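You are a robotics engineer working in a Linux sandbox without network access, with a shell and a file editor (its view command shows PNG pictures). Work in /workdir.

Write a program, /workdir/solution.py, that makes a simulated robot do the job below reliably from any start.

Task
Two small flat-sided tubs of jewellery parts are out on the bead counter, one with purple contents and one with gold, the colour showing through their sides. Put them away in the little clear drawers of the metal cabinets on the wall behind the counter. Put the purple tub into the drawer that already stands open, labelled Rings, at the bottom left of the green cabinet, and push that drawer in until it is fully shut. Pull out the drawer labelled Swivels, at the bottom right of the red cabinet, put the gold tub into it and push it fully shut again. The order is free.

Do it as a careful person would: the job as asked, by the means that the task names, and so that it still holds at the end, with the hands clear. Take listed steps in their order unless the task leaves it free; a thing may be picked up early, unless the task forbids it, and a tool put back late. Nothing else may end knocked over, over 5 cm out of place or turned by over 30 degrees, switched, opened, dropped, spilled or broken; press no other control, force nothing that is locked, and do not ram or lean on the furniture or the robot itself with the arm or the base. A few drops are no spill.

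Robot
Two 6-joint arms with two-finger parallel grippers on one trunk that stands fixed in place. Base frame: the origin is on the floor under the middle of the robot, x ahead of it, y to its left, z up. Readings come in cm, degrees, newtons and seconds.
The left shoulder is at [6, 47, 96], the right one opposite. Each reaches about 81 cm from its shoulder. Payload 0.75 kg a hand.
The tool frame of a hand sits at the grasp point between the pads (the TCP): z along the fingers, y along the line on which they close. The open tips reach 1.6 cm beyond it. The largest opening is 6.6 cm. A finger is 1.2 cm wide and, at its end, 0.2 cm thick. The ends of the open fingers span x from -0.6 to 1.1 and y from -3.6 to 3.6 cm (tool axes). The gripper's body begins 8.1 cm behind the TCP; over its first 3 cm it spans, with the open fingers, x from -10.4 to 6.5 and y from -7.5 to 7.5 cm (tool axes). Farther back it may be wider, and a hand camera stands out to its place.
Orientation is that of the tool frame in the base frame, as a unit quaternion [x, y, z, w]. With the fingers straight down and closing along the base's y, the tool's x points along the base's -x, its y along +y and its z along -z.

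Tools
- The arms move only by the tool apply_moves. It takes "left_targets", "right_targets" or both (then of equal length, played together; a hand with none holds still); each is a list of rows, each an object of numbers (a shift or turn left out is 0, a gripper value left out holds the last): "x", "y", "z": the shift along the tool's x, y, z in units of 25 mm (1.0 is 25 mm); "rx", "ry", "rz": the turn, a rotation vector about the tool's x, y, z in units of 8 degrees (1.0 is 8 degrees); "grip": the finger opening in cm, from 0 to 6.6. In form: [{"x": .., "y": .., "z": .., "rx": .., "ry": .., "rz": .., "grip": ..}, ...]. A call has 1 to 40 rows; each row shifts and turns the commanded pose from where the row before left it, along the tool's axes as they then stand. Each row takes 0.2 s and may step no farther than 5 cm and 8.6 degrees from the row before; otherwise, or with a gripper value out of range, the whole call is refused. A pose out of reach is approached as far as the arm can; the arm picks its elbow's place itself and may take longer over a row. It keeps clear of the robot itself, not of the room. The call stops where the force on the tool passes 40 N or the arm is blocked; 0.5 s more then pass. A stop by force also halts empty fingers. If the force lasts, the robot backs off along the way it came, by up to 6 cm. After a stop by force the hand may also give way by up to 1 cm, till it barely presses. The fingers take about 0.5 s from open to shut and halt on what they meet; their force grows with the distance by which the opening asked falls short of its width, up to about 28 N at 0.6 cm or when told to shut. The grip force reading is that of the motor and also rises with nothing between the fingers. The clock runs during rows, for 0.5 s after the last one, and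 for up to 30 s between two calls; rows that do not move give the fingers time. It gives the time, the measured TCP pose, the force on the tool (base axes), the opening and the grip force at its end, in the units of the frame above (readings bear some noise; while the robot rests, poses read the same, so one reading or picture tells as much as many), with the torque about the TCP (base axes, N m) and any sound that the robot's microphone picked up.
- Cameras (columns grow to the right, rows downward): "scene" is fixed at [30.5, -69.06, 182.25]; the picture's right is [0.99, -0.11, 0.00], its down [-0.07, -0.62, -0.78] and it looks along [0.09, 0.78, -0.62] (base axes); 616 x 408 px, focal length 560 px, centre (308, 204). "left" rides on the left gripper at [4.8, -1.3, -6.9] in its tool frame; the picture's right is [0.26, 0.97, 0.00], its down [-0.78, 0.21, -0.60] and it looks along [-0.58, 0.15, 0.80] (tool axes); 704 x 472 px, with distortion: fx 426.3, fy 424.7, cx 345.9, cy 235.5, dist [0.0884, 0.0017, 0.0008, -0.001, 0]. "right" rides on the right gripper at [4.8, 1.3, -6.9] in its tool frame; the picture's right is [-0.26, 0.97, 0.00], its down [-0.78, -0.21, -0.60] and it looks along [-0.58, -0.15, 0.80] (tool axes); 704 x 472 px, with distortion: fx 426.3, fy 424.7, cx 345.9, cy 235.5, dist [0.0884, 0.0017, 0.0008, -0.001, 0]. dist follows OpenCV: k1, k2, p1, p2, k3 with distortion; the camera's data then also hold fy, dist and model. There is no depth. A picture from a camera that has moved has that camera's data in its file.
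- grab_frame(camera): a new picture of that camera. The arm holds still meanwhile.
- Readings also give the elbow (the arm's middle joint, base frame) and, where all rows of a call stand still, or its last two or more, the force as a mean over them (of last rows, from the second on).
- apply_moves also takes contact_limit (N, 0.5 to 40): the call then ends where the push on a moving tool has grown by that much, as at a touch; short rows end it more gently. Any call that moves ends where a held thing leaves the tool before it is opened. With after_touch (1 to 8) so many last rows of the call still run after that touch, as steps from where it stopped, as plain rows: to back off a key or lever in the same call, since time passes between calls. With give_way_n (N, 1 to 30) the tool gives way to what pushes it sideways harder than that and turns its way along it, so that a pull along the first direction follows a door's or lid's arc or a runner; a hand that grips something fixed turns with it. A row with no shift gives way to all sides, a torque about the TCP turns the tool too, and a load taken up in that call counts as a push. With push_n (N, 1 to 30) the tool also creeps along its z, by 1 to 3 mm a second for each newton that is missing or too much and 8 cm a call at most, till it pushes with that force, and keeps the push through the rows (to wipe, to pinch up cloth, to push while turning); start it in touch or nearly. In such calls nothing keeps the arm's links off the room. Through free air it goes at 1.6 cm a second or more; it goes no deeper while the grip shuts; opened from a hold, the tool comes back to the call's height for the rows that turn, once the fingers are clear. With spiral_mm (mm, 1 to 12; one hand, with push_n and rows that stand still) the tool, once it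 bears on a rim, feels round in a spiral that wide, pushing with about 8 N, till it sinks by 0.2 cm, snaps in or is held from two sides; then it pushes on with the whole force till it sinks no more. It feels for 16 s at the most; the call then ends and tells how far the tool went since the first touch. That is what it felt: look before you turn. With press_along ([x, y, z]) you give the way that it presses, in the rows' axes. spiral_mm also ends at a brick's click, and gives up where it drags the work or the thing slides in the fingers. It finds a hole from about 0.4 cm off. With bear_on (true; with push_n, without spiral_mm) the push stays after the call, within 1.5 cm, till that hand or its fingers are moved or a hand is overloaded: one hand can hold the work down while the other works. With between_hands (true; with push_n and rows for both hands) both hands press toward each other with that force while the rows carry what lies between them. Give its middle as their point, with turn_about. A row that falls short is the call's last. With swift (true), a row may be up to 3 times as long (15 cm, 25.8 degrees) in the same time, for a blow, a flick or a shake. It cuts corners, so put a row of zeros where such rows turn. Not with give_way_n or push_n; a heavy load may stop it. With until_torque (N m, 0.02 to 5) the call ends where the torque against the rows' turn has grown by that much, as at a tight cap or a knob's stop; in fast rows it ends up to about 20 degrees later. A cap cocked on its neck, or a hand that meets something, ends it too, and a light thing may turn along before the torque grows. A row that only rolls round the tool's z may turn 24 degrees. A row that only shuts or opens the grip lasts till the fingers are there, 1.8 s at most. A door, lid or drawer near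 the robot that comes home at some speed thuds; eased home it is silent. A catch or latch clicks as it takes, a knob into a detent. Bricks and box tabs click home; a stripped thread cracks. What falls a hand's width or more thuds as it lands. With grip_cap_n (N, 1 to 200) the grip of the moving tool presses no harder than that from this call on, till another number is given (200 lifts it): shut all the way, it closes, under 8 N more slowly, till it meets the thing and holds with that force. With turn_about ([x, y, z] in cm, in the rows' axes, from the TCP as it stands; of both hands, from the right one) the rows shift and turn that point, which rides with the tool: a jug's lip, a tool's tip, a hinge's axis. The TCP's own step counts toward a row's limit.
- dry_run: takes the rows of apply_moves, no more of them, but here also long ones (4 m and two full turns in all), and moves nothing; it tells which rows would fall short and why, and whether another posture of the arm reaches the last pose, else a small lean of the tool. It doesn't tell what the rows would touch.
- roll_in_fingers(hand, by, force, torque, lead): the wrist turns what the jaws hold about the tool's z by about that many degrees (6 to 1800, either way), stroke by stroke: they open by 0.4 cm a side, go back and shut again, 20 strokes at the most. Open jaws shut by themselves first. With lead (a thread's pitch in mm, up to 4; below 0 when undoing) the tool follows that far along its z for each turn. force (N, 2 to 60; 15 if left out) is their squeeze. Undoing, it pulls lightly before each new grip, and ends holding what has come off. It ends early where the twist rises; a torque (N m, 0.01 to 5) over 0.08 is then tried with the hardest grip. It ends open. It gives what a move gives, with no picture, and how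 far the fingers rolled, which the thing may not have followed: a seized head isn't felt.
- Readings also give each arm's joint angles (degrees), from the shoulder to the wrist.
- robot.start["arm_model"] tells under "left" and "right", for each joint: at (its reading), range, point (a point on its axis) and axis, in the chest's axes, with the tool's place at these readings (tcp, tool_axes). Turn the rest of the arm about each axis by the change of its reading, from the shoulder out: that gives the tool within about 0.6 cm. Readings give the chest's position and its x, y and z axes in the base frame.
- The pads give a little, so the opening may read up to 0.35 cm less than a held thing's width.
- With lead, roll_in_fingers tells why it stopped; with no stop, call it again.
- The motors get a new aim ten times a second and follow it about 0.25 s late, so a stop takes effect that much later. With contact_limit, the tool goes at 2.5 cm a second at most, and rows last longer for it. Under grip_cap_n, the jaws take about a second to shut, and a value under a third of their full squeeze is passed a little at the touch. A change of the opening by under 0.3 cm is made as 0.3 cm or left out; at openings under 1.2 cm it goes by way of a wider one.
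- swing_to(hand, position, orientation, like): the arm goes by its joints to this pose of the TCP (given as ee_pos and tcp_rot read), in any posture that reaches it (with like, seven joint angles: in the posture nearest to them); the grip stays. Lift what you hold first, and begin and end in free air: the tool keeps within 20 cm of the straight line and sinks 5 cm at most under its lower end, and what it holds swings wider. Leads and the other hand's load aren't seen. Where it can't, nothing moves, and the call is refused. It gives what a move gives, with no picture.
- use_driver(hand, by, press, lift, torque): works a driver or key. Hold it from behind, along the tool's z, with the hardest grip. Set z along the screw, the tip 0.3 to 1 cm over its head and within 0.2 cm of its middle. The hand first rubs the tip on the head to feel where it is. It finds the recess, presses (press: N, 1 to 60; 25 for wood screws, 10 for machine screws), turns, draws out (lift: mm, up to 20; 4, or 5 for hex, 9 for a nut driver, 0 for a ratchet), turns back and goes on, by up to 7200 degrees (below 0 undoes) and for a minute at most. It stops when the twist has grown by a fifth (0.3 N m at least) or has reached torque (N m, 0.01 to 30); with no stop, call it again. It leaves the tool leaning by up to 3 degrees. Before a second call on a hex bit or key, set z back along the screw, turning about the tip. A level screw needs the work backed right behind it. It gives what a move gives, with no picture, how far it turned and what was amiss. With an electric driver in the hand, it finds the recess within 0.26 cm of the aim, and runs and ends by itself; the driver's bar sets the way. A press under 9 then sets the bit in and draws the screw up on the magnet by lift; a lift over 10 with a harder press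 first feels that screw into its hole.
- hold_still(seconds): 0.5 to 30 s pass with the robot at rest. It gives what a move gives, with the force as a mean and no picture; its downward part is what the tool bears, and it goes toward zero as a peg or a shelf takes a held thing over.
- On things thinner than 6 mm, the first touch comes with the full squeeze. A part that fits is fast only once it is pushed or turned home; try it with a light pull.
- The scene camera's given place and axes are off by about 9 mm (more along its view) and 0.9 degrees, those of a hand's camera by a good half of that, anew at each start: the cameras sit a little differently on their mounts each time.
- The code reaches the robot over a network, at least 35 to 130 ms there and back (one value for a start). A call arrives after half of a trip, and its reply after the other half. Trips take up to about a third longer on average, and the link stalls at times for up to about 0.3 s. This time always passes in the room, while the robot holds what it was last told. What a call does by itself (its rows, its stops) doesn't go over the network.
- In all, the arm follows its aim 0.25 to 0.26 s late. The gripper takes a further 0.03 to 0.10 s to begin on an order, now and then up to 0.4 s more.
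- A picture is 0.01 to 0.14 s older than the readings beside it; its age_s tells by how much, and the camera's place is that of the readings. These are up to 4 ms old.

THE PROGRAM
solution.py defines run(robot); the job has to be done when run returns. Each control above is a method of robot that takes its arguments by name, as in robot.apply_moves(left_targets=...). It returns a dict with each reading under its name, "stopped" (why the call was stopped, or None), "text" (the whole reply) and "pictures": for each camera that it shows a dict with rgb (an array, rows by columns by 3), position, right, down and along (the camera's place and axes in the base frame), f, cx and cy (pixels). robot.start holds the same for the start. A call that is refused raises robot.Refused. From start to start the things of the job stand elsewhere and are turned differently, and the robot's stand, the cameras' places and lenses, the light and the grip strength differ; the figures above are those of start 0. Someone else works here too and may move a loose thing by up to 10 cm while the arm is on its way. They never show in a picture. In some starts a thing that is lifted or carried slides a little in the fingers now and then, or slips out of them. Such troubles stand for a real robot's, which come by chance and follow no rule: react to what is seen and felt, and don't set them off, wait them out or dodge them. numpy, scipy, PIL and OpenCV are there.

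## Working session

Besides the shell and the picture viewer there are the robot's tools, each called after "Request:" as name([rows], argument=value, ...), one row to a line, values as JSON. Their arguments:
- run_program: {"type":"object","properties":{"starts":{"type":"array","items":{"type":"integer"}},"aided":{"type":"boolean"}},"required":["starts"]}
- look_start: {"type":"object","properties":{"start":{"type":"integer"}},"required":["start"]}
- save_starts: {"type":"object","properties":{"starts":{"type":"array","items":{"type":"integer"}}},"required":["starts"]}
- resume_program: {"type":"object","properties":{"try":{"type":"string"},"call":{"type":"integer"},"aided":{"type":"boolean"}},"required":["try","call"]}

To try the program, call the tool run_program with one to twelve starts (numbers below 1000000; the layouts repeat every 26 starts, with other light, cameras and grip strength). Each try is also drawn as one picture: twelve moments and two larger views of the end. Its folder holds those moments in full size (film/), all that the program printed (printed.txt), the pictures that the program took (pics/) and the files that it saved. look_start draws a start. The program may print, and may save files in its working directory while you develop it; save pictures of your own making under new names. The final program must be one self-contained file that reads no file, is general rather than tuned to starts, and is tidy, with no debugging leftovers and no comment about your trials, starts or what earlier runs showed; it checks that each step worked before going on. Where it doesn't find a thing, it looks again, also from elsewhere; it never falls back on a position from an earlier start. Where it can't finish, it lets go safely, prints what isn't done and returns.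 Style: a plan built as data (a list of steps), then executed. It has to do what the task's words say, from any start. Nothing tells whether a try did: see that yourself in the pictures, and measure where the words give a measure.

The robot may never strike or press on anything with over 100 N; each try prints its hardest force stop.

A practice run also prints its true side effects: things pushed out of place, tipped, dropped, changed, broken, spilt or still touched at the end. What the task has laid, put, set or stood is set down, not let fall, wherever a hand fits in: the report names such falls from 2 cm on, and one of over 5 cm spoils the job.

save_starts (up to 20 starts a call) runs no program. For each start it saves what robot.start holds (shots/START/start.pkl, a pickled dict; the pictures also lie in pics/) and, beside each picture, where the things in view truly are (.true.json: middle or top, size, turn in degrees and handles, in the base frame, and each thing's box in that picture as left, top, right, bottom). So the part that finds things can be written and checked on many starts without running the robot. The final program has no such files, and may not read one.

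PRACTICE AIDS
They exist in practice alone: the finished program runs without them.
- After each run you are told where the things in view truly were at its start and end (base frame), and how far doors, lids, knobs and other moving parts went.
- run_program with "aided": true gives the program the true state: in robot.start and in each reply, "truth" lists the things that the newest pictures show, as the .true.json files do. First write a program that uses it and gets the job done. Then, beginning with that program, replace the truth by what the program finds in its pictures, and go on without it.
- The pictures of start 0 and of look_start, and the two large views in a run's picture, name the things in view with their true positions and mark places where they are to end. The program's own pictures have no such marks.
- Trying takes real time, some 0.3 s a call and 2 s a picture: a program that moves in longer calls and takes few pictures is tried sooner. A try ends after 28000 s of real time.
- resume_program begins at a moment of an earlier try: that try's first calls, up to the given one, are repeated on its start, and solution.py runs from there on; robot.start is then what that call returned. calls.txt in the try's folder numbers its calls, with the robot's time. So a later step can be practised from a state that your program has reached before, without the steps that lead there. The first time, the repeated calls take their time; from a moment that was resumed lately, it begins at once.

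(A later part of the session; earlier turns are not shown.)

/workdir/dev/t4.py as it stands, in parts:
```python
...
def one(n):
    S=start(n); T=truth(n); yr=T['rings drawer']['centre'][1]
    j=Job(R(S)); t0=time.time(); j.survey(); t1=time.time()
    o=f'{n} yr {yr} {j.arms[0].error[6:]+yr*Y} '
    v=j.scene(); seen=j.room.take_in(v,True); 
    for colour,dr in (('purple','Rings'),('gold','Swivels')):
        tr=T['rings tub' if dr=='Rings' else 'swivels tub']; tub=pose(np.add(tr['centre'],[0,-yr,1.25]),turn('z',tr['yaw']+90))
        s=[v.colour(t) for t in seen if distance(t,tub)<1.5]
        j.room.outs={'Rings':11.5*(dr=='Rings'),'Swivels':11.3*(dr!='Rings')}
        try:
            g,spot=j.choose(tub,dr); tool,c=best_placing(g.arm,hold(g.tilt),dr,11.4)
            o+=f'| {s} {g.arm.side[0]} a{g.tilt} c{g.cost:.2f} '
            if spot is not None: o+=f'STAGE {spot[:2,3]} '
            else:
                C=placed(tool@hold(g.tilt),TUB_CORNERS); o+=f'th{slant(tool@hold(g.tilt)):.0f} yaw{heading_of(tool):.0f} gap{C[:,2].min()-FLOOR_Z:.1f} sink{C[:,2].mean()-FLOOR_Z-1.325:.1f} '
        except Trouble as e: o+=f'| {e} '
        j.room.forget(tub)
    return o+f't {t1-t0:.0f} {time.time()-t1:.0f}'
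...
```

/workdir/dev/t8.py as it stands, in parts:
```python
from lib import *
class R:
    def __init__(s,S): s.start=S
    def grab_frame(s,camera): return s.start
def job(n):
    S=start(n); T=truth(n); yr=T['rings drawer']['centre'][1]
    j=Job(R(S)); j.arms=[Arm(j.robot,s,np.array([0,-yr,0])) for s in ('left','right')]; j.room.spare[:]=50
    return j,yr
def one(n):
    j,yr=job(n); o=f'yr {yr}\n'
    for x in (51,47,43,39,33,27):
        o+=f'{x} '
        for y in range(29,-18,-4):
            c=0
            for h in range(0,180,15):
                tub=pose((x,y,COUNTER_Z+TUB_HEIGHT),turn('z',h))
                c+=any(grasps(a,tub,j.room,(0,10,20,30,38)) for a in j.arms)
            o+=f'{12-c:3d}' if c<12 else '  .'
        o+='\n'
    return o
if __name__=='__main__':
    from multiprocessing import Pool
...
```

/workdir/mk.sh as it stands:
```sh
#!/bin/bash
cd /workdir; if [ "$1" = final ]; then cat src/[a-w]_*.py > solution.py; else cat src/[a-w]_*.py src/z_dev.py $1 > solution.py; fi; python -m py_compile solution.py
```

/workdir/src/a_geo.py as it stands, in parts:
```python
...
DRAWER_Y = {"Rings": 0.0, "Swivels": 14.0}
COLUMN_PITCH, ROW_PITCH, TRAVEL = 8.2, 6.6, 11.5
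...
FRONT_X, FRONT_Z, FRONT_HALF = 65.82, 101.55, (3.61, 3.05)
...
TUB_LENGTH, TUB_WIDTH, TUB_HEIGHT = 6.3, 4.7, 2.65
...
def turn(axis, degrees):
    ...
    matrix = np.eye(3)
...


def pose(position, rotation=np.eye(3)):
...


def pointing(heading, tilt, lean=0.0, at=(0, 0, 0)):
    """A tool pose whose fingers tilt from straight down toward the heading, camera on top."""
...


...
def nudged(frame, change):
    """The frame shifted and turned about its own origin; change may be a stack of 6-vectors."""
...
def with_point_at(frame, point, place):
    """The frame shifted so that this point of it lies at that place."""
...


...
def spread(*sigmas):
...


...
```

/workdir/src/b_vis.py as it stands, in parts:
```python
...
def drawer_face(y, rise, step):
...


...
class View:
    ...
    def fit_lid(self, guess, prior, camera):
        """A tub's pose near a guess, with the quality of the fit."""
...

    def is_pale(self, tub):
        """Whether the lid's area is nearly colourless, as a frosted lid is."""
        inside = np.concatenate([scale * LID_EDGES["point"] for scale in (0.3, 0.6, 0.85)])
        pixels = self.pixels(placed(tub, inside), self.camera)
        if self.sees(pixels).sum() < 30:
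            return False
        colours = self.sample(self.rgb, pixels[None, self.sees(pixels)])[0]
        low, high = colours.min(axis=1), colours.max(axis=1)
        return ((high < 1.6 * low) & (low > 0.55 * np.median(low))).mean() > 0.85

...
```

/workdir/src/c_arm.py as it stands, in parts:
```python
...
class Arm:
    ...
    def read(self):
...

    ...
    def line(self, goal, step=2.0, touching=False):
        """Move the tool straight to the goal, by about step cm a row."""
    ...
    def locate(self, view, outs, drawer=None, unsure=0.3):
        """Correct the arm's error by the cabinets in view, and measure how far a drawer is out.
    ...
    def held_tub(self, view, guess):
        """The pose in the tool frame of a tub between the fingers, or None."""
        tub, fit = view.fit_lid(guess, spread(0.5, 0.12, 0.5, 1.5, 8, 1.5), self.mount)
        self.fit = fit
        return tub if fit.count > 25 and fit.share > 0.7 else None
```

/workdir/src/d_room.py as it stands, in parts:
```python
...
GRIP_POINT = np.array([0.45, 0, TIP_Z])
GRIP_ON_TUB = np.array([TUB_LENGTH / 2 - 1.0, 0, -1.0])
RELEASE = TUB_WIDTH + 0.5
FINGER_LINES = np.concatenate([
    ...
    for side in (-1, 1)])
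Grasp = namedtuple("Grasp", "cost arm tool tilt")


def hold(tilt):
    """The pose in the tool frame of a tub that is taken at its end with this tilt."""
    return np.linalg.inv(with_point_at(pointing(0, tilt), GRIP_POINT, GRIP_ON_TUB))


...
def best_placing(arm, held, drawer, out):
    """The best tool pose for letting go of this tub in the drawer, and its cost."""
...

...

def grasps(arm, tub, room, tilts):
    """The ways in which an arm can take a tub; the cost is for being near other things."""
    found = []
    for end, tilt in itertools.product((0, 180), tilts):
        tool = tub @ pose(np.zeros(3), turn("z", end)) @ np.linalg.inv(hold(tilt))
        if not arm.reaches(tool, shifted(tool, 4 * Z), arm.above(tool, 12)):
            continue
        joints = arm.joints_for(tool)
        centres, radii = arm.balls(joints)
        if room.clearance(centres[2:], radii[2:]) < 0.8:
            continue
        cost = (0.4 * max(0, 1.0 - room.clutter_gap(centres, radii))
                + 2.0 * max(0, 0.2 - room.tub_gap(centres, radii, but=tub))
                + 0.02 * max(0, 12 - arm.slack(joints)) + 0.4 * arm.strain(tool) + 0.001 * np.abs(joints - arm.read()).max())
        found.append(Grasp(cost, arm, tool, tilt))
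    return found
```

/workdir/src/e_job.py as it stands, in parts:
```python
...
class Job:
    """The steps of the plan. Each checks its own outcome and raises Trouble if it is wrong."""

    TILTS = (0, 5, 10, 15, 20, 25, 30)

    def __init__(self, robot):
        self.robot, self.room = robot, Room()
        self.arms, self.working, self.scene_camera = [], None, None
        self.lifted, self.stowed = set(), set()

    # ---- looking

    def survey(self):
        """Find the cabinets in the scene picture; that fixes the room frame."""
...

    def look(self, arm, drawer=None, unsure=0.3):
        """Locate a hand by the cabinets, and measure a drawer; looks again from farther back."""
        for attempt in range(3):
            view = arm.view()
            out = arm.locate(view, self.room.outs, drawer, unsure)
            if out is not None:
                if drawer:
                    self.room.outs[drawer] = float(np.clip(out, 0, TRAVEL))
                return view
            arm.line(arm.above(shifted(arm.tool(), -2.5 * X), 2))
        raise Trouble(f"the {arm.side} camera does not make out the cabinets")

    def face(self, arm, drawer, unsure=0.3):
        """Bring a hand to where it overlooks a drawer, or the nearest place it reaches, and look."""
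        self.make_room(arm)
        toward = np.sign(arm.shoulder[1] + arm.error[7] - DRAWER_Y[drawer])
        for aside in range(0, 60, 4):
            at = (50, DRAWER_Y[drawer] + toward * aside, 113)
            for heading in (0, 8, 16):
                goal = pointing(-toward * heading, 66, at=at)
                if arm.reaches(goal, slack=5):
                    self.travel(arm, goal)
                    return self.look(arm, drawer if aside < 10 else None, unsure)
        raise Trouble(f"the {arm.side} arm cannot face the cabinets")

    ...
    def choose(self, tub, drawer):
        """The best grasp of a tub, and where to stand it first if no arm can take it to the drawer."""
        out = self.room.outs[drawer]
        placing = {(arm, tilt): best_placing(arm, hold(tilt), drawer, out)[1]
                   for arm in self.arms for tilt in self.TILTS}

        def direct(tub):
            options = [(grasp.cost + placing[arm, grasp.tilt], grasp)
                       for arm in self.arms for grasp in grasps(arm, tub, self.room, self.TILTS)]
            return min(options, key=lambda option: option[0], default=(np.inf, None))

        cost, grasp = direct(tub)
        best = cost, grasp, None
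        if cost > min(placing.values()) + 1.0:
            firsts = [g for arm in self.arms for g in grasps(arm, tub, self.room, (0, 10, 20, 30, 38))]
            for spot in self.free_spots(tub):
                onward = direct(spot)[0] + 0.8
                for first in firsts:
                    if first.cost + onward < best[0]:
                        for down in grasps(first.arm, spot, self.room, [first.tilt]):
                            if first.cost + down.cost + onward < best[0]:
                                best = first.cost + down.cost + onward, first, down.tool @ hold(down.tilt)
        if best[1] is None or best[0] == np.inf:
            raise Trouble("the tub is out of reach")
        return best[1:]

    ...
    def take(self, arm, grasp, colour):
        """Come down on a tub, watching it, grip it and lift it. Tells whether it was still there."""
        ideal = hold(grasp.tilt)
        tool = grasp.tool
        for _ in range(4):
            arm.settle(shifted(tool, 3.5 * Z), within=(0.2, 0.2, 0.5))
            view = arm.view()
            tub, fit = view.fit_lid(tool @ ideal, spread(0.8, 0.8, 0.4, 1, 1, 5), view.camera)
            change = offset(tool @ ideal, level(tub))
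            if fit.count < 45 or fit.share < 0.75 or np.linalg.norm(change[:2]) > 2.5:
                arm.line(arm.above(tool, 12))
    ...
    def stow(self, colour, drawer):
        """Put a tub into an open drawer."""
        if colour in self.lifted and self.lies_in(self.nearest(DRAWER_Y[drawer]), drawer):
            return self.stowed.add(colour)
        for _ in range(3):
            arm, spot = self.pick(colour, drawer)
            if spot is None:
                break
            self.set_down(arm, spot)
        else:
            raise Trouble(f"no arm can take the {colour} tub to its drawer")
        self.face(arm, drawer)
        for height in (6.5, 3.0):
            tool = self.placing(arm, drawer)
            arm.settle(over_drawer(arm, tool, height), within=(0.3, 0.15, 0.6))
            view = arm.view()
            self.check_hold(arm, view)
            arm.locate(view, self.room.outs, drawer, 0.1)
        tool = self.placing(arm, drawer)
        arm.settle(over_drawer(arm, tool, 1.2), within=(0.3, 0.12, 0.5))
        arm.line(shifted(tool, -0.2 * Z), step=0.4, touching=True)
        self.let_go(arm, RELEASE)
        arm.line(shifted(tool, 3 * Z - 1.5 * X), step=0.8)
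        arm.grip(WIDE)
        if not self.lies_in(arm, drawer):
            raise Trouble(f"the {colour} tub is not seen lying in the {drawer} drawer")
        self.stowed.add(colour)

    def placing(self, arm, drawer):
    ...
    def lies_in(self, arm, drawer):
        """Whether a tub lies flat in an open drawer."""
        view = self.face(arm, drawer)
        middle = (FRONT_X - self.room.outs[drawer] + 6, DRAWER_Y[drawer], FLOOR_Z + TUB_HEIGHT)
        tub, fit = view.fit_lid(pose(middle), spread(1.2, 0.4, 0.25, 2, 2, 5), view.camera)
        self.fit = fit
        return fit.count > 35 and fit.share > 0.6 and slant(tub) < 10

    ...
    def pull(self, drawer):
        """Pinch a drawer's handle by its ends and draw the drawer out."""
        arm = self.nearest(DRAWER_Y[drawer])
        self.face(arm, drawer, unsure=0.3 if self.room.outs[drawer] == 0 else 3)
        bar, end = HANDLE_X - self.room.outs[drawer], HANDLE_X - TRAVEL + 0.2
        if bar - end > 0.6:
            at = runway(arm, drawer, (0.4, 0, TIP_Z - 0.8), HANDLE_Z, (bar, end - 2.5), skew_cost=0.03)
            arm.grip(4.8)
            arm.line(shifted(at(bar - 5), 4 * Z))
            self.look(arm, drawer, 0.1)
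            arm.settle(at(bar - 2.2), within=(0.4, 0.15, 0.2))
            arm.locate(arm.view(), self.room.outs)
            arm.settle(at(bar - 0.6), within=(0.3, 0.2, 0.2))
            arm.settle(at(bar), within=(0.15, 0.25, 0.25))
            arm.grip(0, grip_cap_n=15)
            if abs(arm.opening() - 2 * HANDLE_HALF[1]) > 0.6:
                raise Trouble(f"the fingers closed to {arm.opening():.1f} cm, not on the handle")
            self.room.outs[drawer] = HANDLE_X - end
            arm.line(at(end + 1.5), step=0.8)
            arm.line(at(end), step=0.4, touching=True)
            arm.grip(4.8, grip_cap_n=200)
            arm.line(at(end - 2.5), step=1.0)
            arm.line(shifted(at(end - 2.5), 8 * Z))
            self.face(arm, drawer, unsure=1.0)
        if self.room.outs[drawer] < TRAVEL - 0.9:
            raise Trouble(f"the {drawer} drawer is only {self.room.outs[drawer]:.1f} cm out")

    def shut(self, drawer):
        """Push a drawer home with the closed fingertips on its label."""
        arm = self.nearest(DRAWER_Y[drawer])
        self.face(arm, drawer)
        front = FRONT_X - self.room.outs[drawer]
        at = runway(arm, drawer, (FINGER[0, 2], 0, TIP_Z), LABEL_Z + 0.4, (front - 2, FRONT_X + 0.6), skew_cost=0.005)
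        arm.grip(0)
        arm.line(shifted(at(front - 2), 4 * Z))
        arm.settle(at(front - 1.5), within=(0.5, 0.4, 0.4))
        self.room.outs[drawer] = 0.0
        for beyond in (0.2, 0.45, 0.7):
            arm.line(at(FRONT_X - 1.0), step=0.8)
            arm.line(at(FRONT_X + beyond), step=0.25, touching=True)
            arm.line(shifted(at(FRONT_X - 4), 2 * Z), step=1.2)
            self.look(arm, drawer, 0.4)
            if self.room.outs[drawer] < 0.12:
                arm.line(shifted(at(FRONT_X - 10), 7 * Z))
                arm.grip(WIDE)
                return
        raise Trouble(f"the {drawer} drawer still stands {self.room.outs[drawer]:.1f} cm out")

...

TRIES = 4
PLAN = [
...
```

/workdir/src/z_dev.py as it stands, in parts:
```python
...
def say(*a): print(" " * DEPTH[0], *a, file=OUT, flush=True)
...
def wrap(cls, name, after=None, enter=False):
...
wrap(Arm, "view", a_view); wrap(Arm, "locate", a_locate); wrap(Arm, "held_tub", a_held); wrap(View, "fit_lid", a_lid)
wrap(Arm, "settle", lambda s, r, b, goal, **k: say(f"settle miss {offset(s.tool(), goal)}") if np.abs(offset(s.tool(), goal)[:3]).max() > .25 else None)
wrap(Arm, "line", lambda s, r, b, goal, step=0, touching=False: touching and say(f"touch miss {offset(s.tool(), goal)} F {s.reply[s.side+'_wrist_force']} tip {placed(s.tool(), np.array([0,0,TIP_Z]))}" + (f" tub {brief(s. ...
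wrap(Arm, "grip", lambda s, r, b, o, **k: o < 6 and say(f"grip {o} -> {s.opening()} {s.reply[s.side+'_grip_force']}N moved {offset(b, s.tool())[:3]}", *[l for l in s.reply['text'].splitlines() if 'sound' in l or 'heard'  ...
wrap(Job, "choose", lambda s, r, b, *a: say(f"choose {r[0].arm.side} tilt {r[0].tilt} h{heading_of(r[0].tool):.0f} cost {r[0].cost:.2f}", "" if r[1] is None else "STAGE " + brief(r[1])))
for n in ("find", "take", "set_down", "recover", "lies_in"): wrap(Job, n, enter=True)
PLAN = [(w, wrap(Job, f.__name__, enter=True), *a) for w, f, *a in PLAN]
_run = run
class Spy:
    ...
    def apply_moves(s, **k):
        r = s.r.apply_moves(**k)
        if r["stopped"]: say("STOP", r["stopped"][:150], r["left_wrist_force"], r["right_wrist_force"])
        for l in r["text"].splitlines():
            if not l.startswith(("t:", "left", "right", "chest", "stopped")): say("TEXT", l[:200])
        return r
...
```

```bash
cd /workdir; cp -r src src_v1; python - <<'EOF'
def sub(path, pairs):
    s=open(path).read()
    for a,b in pairs:
        assert s.count(a)==1,(path,a,s.count(a))
        s=s.replace(a,b)
    open(path,'w').write(s)

sub('src/b_vis.py',[('''    def is_pale(self, tub):''','''    def drawer_out(self, drawer):
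        """How far a drawer is out, by its label and handle alone; None if they are not seen."""
        found = []
        for guess in np.linspace(0, TRAVEL, 13):
            edges = drawer_face(DRAWER_Y[drawer], 0, 0.25)
            edges["point"] -= guess * X
            edges["slides"] = 1
            fit = self.fit(edges, lambda change: nudged(self.camera, change),
                           spread(0.05, 0.1, 0.1, 0.1, 0.1, 0.1, 0.35), tries=100)
            if fit.count >= 24 and fit.share > 0.7:
                found.append((fit.count * fit.share, guess + fit.change[6]))
        return max(found)[1] if found else None

    def is_pale(self, tub):''')])

sub('src/c_arm.py',[('''        tub, fit = view.fit_lid(guess, spread(0.5, 0.12, 0.5, 1.5, 8, 1.5), self.mount)
        self.fit = fit
        return tub if fit.count > 25 and fit.share > 0.7 else None
''','''        for prior in (spread(0.5, 0.12, 0.5, 1.5, 8, 1.5), spread(1.0, 0.2, 1.0, 3, 20, 4)):
            tub, fit = view.fit_lid(guess, prior, self.mount)
            self.fit = fit
            if fit.count > 25 and fit.share > 0.7:
                return tub
        return None
''')])

sub('src/d_room.py',[('''GRIP_ON_TUB = np.array([TUB_LENGTH / 2 - 1.0, 0, -1.0])
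''',''),
('''Grasp = namedtuple("Grasp", "cost arm tool tilt")


def hold(tilt):
    """The pose in the tool frame of a tub that is taken at its end with this tilt."""
    return np.linalg.inv(with_point_at(pointing(0, tilt), GRIP_POINT, GRIP_ON_TUB))
''','''Grasp = namedtuple("Grasp", "cost arm tool style")
# A style of grasp: the fingers' tilt, and how far beyond the tub's middle they take it.
STOWING_STYLES = [(tilt, TUB_LENGTH / 2 - 1.0) for tilt in range(0, 31, 5)]
MOVING_STYLES = list(itertools.product((0, 10, 20, 30, 38), (0.0, -1.5)))


def hold(style):
    """The pose in the tool frame of a tub that is taken in this style."""
    tilt, beyond = style
    return np.linalg.inv(with_point_at(pointing(0, tilt), GRIP_POINT, beyond * X - 1.0 * Z))
'''),
('def grasps(arm, tub, room, tilts):','def grasps(arm, tub, room, styles):'),
('''    for end, tilt in itertools.product((0, 180), tilts):
        tool = tub @ pose(np.zeros(3), turn("z", end)) @ np.linalg.inv(hold(tilt))''','''    for end, style in itertools.product((0, 180), styles):
        tool = tub @ pose(np.zeros(3), turn("z", end)) @ np.linalg.inv(hold(style))'''),
('Grasp(cost, arm, tool, tilt)','Grasp(cost, arm, tool, style)')])

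sub('src/e_job.py',[('''    TILTS = (0, 5, 10, 15, 20, 25, 30)

''',''),
('''        placing = {(arm, tilt): best_placing(arm, hold(tilt), drawer, out)[1]
                   for arm in self.arms for tilt in self.TILTS}
''','''        placing = {(arm, style): best_placing(arm, hold(style), drawer, out)[1]
                   for arm in self.arms for style in STOWING_STYLES}
'''),
('''            options = [(grasp.cost + placing[arm, grasp.tilt], grasp)
                       for arm in self.arms for grasp in grasps(arm, tub, self.room, self.TILTS)]''','''            options = [(grasp.cost + placing[arm, grasp.style], grasp) for arm in self.arms
                       for grasp in grasps(arm, tub, self.room, STOWING_STYLES)]'''),
('(0, 10, 20, 30, 38))]','MOVING_STYLES)]'),
('[first.tilt]','[first.style]'),('hold(down.tilt)','hold(down.style)'),('hold(grasp.tilt)','hold(grasp.style)'),
('''    def look(self, arm, drawer=None, unsure=0.3):
        """Locate a hand by the cabinets, and measure a drawer; looks again from farther back."""
        for attempt in range(3):
            view = arm.view()
            out = arm.locate(view, self.room.outs, drawer, unsure)
            if out is not None:
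                if drawer:
                    self.room.outs[drawer] = float(np.clip(out, 0, TRAVEL))
                return view
''','''    def measure(self, arm, view, drawer):
        """Locate a hand by the cabinets and measure a drawer. Tells whether the picture served."""
        outs = self.room.outs
        out = arm.locate(view, outs, drawer)
        if out is not None and drawer and arm.held is None:
            rough = view.drawer_out(drawer)
            if rough is None:
                return False
            if abs(rough - out) > 0.3:
                out = arm.locate(view, {**outs, drawer: rough}, drawer)
        if out is not None and drawer:
            outs[drawer] = float(np.clip(out, 0, TRAVEL))
        return out is not None

    def look(self, arm, drawer=None):
        """Take a picture and measure it; if it does not serve, look again from farther back."""
        for _ in range(3):
            view = arm.view()
            if self.measure(arm, view, drawer):
                return view
'''),
('def face(self, arm, drawer, unsure=0.3):','def face(self, arm, drawer):'),
('else None, unsure)','else None)'),
('self.face(arm, drawer, unsure=0.3 if self.room.outs[drawer] == 0 else 3)','self.face(arm, drawer)'),
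('self.look(arm, drawer, 0.1)','self.look(arm, drawer)'),
('self.face(arm, drawer, unsure=1.0)','self.face(arm, drawer)'),
('self.look(arm, drawer, 0.4)','self.look(arm, drawer)'),
('''        self.room.outs[drawer] = 0.0
        for beyond in (0.2, 0.45, 0.7):
            arm.line(at(FRONT_X - 1.0), step=0.8)
            arm.line(at(FRONT_X + beyond), step=0.25, touching=True)
''','''        for beyond in (0.2, 0.45, 0.7):
            arm.line(at(FRONT_X - 1.2), step=0.6)
            arm.line(at(FRONT_X + beyond), step=0.12, touching=True)
            self.room.outs[drawer] = 0.0
'''),
('fit.count > 35 and fit.share > 0.6 and slant','fit.count > 50 and fit.share > 0.72 and slant'),
('TRIES = 4','TRIES = 6'),
])
sub('src/z_dev.py',[('tilt {r[0].tilt}','style {r[0].style}'),
('PLAN = [(w, wrap(Job, f.__name__, enter=True), *a) for w, f, *a in PLAN]','''W = {n: wrap(Job, n, enter=True) for n in {f.__name__ for w, f, *a in PLAN}}
PLAN = [(w, W[f.__name__], *a) for w, f, *a in PLAN]
wrap(View, "drawer_out", lambda s, r, b, d: say(f"   scan {r}") if r is None else None)'''),
('"chest", "stopped"','"chest", "stopped", "stops so far"')])
EOF
sed -i 's/(0,10,20,30,38)/MOVING_STYLES/' dev/t8.py; sed -i 's/a{g.tilt}/a{g.style[0]}/; s/hold(g.tilt)/hold(g.style)/g' dev/t4.py
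./mk.sh; cd dev; OMP_NUM_THREADS=1 python t8.py | grep -v "^3[39]\|^27"; OMP_NUM_THREADS=1 python t4.py
```

```text
yr -32.8
51   2  .  .  .  .  1  .  1  1  .  1  1
47   1  .  .  .  .  .  .  .  1  .  2  .
43   .  .  .  .  .  .  .  .  1  .  .  .
yr -22.8
51   2  2  2  3  3  1  3  2  1  .  .  1
47   1  1  1  1  .  .  .  1  1  .  2  .
43   .  .  .  .  .  .  .  .  1  .  .  .
yr -12.8
51   .  .  .  2  3  4  3  4  2  2  1  7
47   .  .  .  1  2  1  1  .  .  1  3  3
43   .  .  .  .  .  .  .  .  .  .  .  2
yr -2.8
51   .  .  .  .  .  3  2  4  6  6  7  8
47   .  .  .  .  1  1  1  1  1  2  4  6
43   .  .  .  .  .  1  .  .  1  1  .  5
yr 2.2
51   .  .  .  .  .  .  3  4  6  8  7  9
47   .  .  .  .  .  .  1  1  3  4  5  7
43   .  .  .  .  .  .  1  .  .  .  2  6
yr 7.2
51   .  .  .  .  .  .  .  3  6  8  9  8
47   .  .  .  .  .  .  .  2  3  5  5  6
43   .  .  .  .  .  .  1  .  .  .  2  5
yr 12.2
51   .  .  .  .  .  1  1  2  5  8  8  8
47   .  .  .  .  .  1  .  .  2  5  5  6
43   .  .  .  .  .  .  .  .  .  .  2  5
yr 17.2
51   .  .  .  .  .  .  1  2  3  5  8  8
47   .  .  .  .  .  1  1  .  .  1  4  7
43   .  .  .  .  .  .  1  .  .  .  .  4

0 yr 12.2 [0.15 0.36 0.  ] | ['purple'] l a38 c0.20 STAGE [40. 16.] | ['gold'] l a5 c0.06 th42 yaw0 gap0.0 sink1.8 t 9 5
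1 yr -22.8 [-0.31 -0.33 -0.  ] | ['purple'] r a5 c0.09 th42 yaw0 gap0.0 sink1.8 | ['gold'] r a5 c0.08 th45 yaw0 gap0.0 sink1.8 t 10 3
2 yr -22.8 [-0.41 -0.55  0.  ] | ['purple'] r a5 c0.05 th42 yaw0 gap0.0 sink1.8 | ['gold'] r a5 c0.06 th45 yaw0 gap0.0 sink1.8 t 9 3
3 yr -22.8 [-0.25 -0.17 -0.  ] | ['purple'] r a5 c0.07 th42 yaw0 gap0.0 sink1.8 | ['gold'] r a5 c0.06 th45 yaw0 gap0.0 sink1.8 t 9 3
4 yr -2.8 [-0.12 -0.93  0.  ] | ['purple'] r a5 c0.07 th51 yaw6 gap-0.0 sink2.1 | ['gold'] l a5 c0.14 th42 yaw0 gap0.0 sink1.8 t 11 2
5 yr 12.2 [-0.04 -0.22  0.  ] | [None] l a5 c0.06 th42 yaw0 gap0.0 sink1.8 | [None] l a5 c0.06 th42 yaw0 gap0.0 sink1.8 t 10 3
6 yr -32.8 [ 0.09 -0.01  0.  ] | [None] r a5 c0.07 th42 yaw0 gap0.0 sink1.8 | [None] r a5 c0.07 th42 yaw0 gap0.0 sink1.8 t 9 2
7 yr -22.8 [ 0.26 -0.4   0.  ] | [None] r a5 c0.05 th42 yaw0 gap0.0 sink1.8 | ['gold'] r a5 c0.06 th45 yaw0 gap0.0 sink1.8 t 9 3
8 yr 17.2 [-0.12  0.02  0.  ] | ['purple'] l a5 c1.20 th42 yaw0 gap0.0 sink1.8 | ['gold'] l a5 c0.06 th42 yaw0 gap0.0 sink1.8 t 10 3
9 yr 2.2 [ 0.13 -0.51  0.  ] | ['purple'] l a25 c0.14 th40 yaw0 gap0.7 sink2.4 | ['gold'] l a5 c0.08 th42 yaw0 gap0.0 sink1.8 t 7 3
10 yr 2.2 [-0.31  1.53  0.  ] | ['purple'] l a10 c0.08 th49 yaw-5 gap0.1 sink2.2 | [None] l a5 c0.07 th42 yaw0 gap0.0 sink1.8 t 8 2
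11 yr -22.8 [0.09 0.28 0.  ] | ['purple'] r a5 c0.16 th42 yaw0 gap0.0 sink1.8 | ['gold'] r a5 c0.05 th42 yaw0 gap0.0 sink1.8 t 10 2
12 yr -2.8 [-0.22 -0.87  0.  ] | ['purple'] r a10 c0.06 th49 yaw2 gap0.1 sink2.2 | ['gold'] l a5 c0.05 th42 yaw0 gap0.0 sink1.8 t 11 3
13 yr -2.8 [-0.21 -0.15 -0.  ] | ['purple'] r a10 c0.06 th49 yaw2 gap0.1 sink2.2 | ['gold'] l a5 c0.07 th42 yaw0 gap0.0 sink1.8 t 8 2
14 yr -22.8 [ 0.96 -0.02 -0.  ] | [] r a5 c1.21 th42 yaw0 gap0.0 sink1.8 | ['gold'] r a5 c0.14 th42 yaw0 gap0.0 sink1.8 t 9 4
15 yr 12.2 [-0.08 -1.52  0.  ] | ['purple'] l a5 c0.09 th42 yaw0 gap0.0 sink1.8 | ['gold'] l a5 c0.07 th42 yaw0 gap0.0 sink1.8 t 8 3
16 yr 7.2 [-0.17  0.66  0.  ] | ['purple'] l a5 c0.07 th48 yaw0 gap0.0 sink1.9 | ['gold'] l a5 c0.06 th42 yaw0 gap0.0 sink1.8 t 11 2
17 yr 7.2 [ 0.44 -0.89  0.  ] | [None] l a5 c0.06 th45 yaw0 gap0.0 sink1.8 | ['gold'] l a5 c0.15 th42 yaw0 gap0.0 sink1.8 t 8 2
18 yr -12.8 [ 0.23 -0.11  0.  ] | [None] r a5 c0.05 th42 yaw0 gap0.0 sink1.8 | ['gold'] l a20 c0.14 th42 yaw-2 gap0.5 sink2.4 t 8 2
19 yr -2.8 [ 0.47  1.19 -0.  ] | ['purple'] r a5 c0.06 th51 yaw6 gap0.0 sink2.0 | ['gold'] l a5 c0.08 th42 yaw0 gap0.0 sink1.8 t 8 3
20 yr 2.2 [ 0.73 -0.83  0.  ] | ['purple'] l a5 c0.06 th51 yaw-9 gap0.0 sink2.0 | ['gold'] l a5 c0.21 th42 yaw0 gap0.0 sink1.8 t 10 3
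21 yr 2.2 [0.15 0.74 0.  ] | ['purple'] r a0 c0.09 STAGE [30.  0.] | ['gold'] l a5 c0.08 th42 yaw0 gap0.0 sink1.8 t 10 5
22 yr -2.8 [ 0.08  0.63 -0.  ] | ['purple'] r a5 c0.07 th51 yaw9 gap0.0 sink2.0 | ['gold'] l a5 c0.05 th42 yaw0 gap0.0 sink1.8 t 9 3
23 yr 2.2 [-0.23 -0.8   0.  ] | [None] l a10 c0.14 th49 yaw1 gap0.1 sink2.2 | [None] l a5 c0.05 th42 yaw0 gap0.0 sink1.8 t 10 2
24 yr -12.8 [ 0.53 -0.05 -0.  ] | ['purple'] r a5 c0.04 th42 yaw0 gap0.0 sink1.8 | ['gold'] r a10 c0.05 th49 yaw2 gap0.3 sink2.5 t 9 3
25 yr -2.8 [0.16 0.48 0.  ] | ['purple'] r a5 c0.06 th51 yaw9 gap0.0 sink2.0 | ['gold'] l a5 c0.05 th42 yaw0 gap0.0 sink1.8 t 9 3
```

```bash
cd /workdir; python - <<'EOF'
s=open('src/d_room.py').read()
s=s.replace("(0.0, -1.5)))","(0.0, -1.5, 2.0)))")
open('src/d_room.py','w').write(s)
EOF
./mk.sh; cat > dev/ev.sh <<'EOF'
#!/bin/bash
# events of a run
for d in /workdir/runs/$1_*; do echo "== $(basename $d) $(grep -o '^ *#[0-9]* t[0-9]*' $d/dev.txt | tail -1)"; grep -n "STOP\|TEXT\|STAGE\|scan None\|locate [A-Za-z]* None" $d/dev.txt | cut -c1-130; grep -v "Both tubs" $d/printed.txt | cut -c1-200; done
EOF
chmod +x dev/ev.sh
```

```text
(no output)
```

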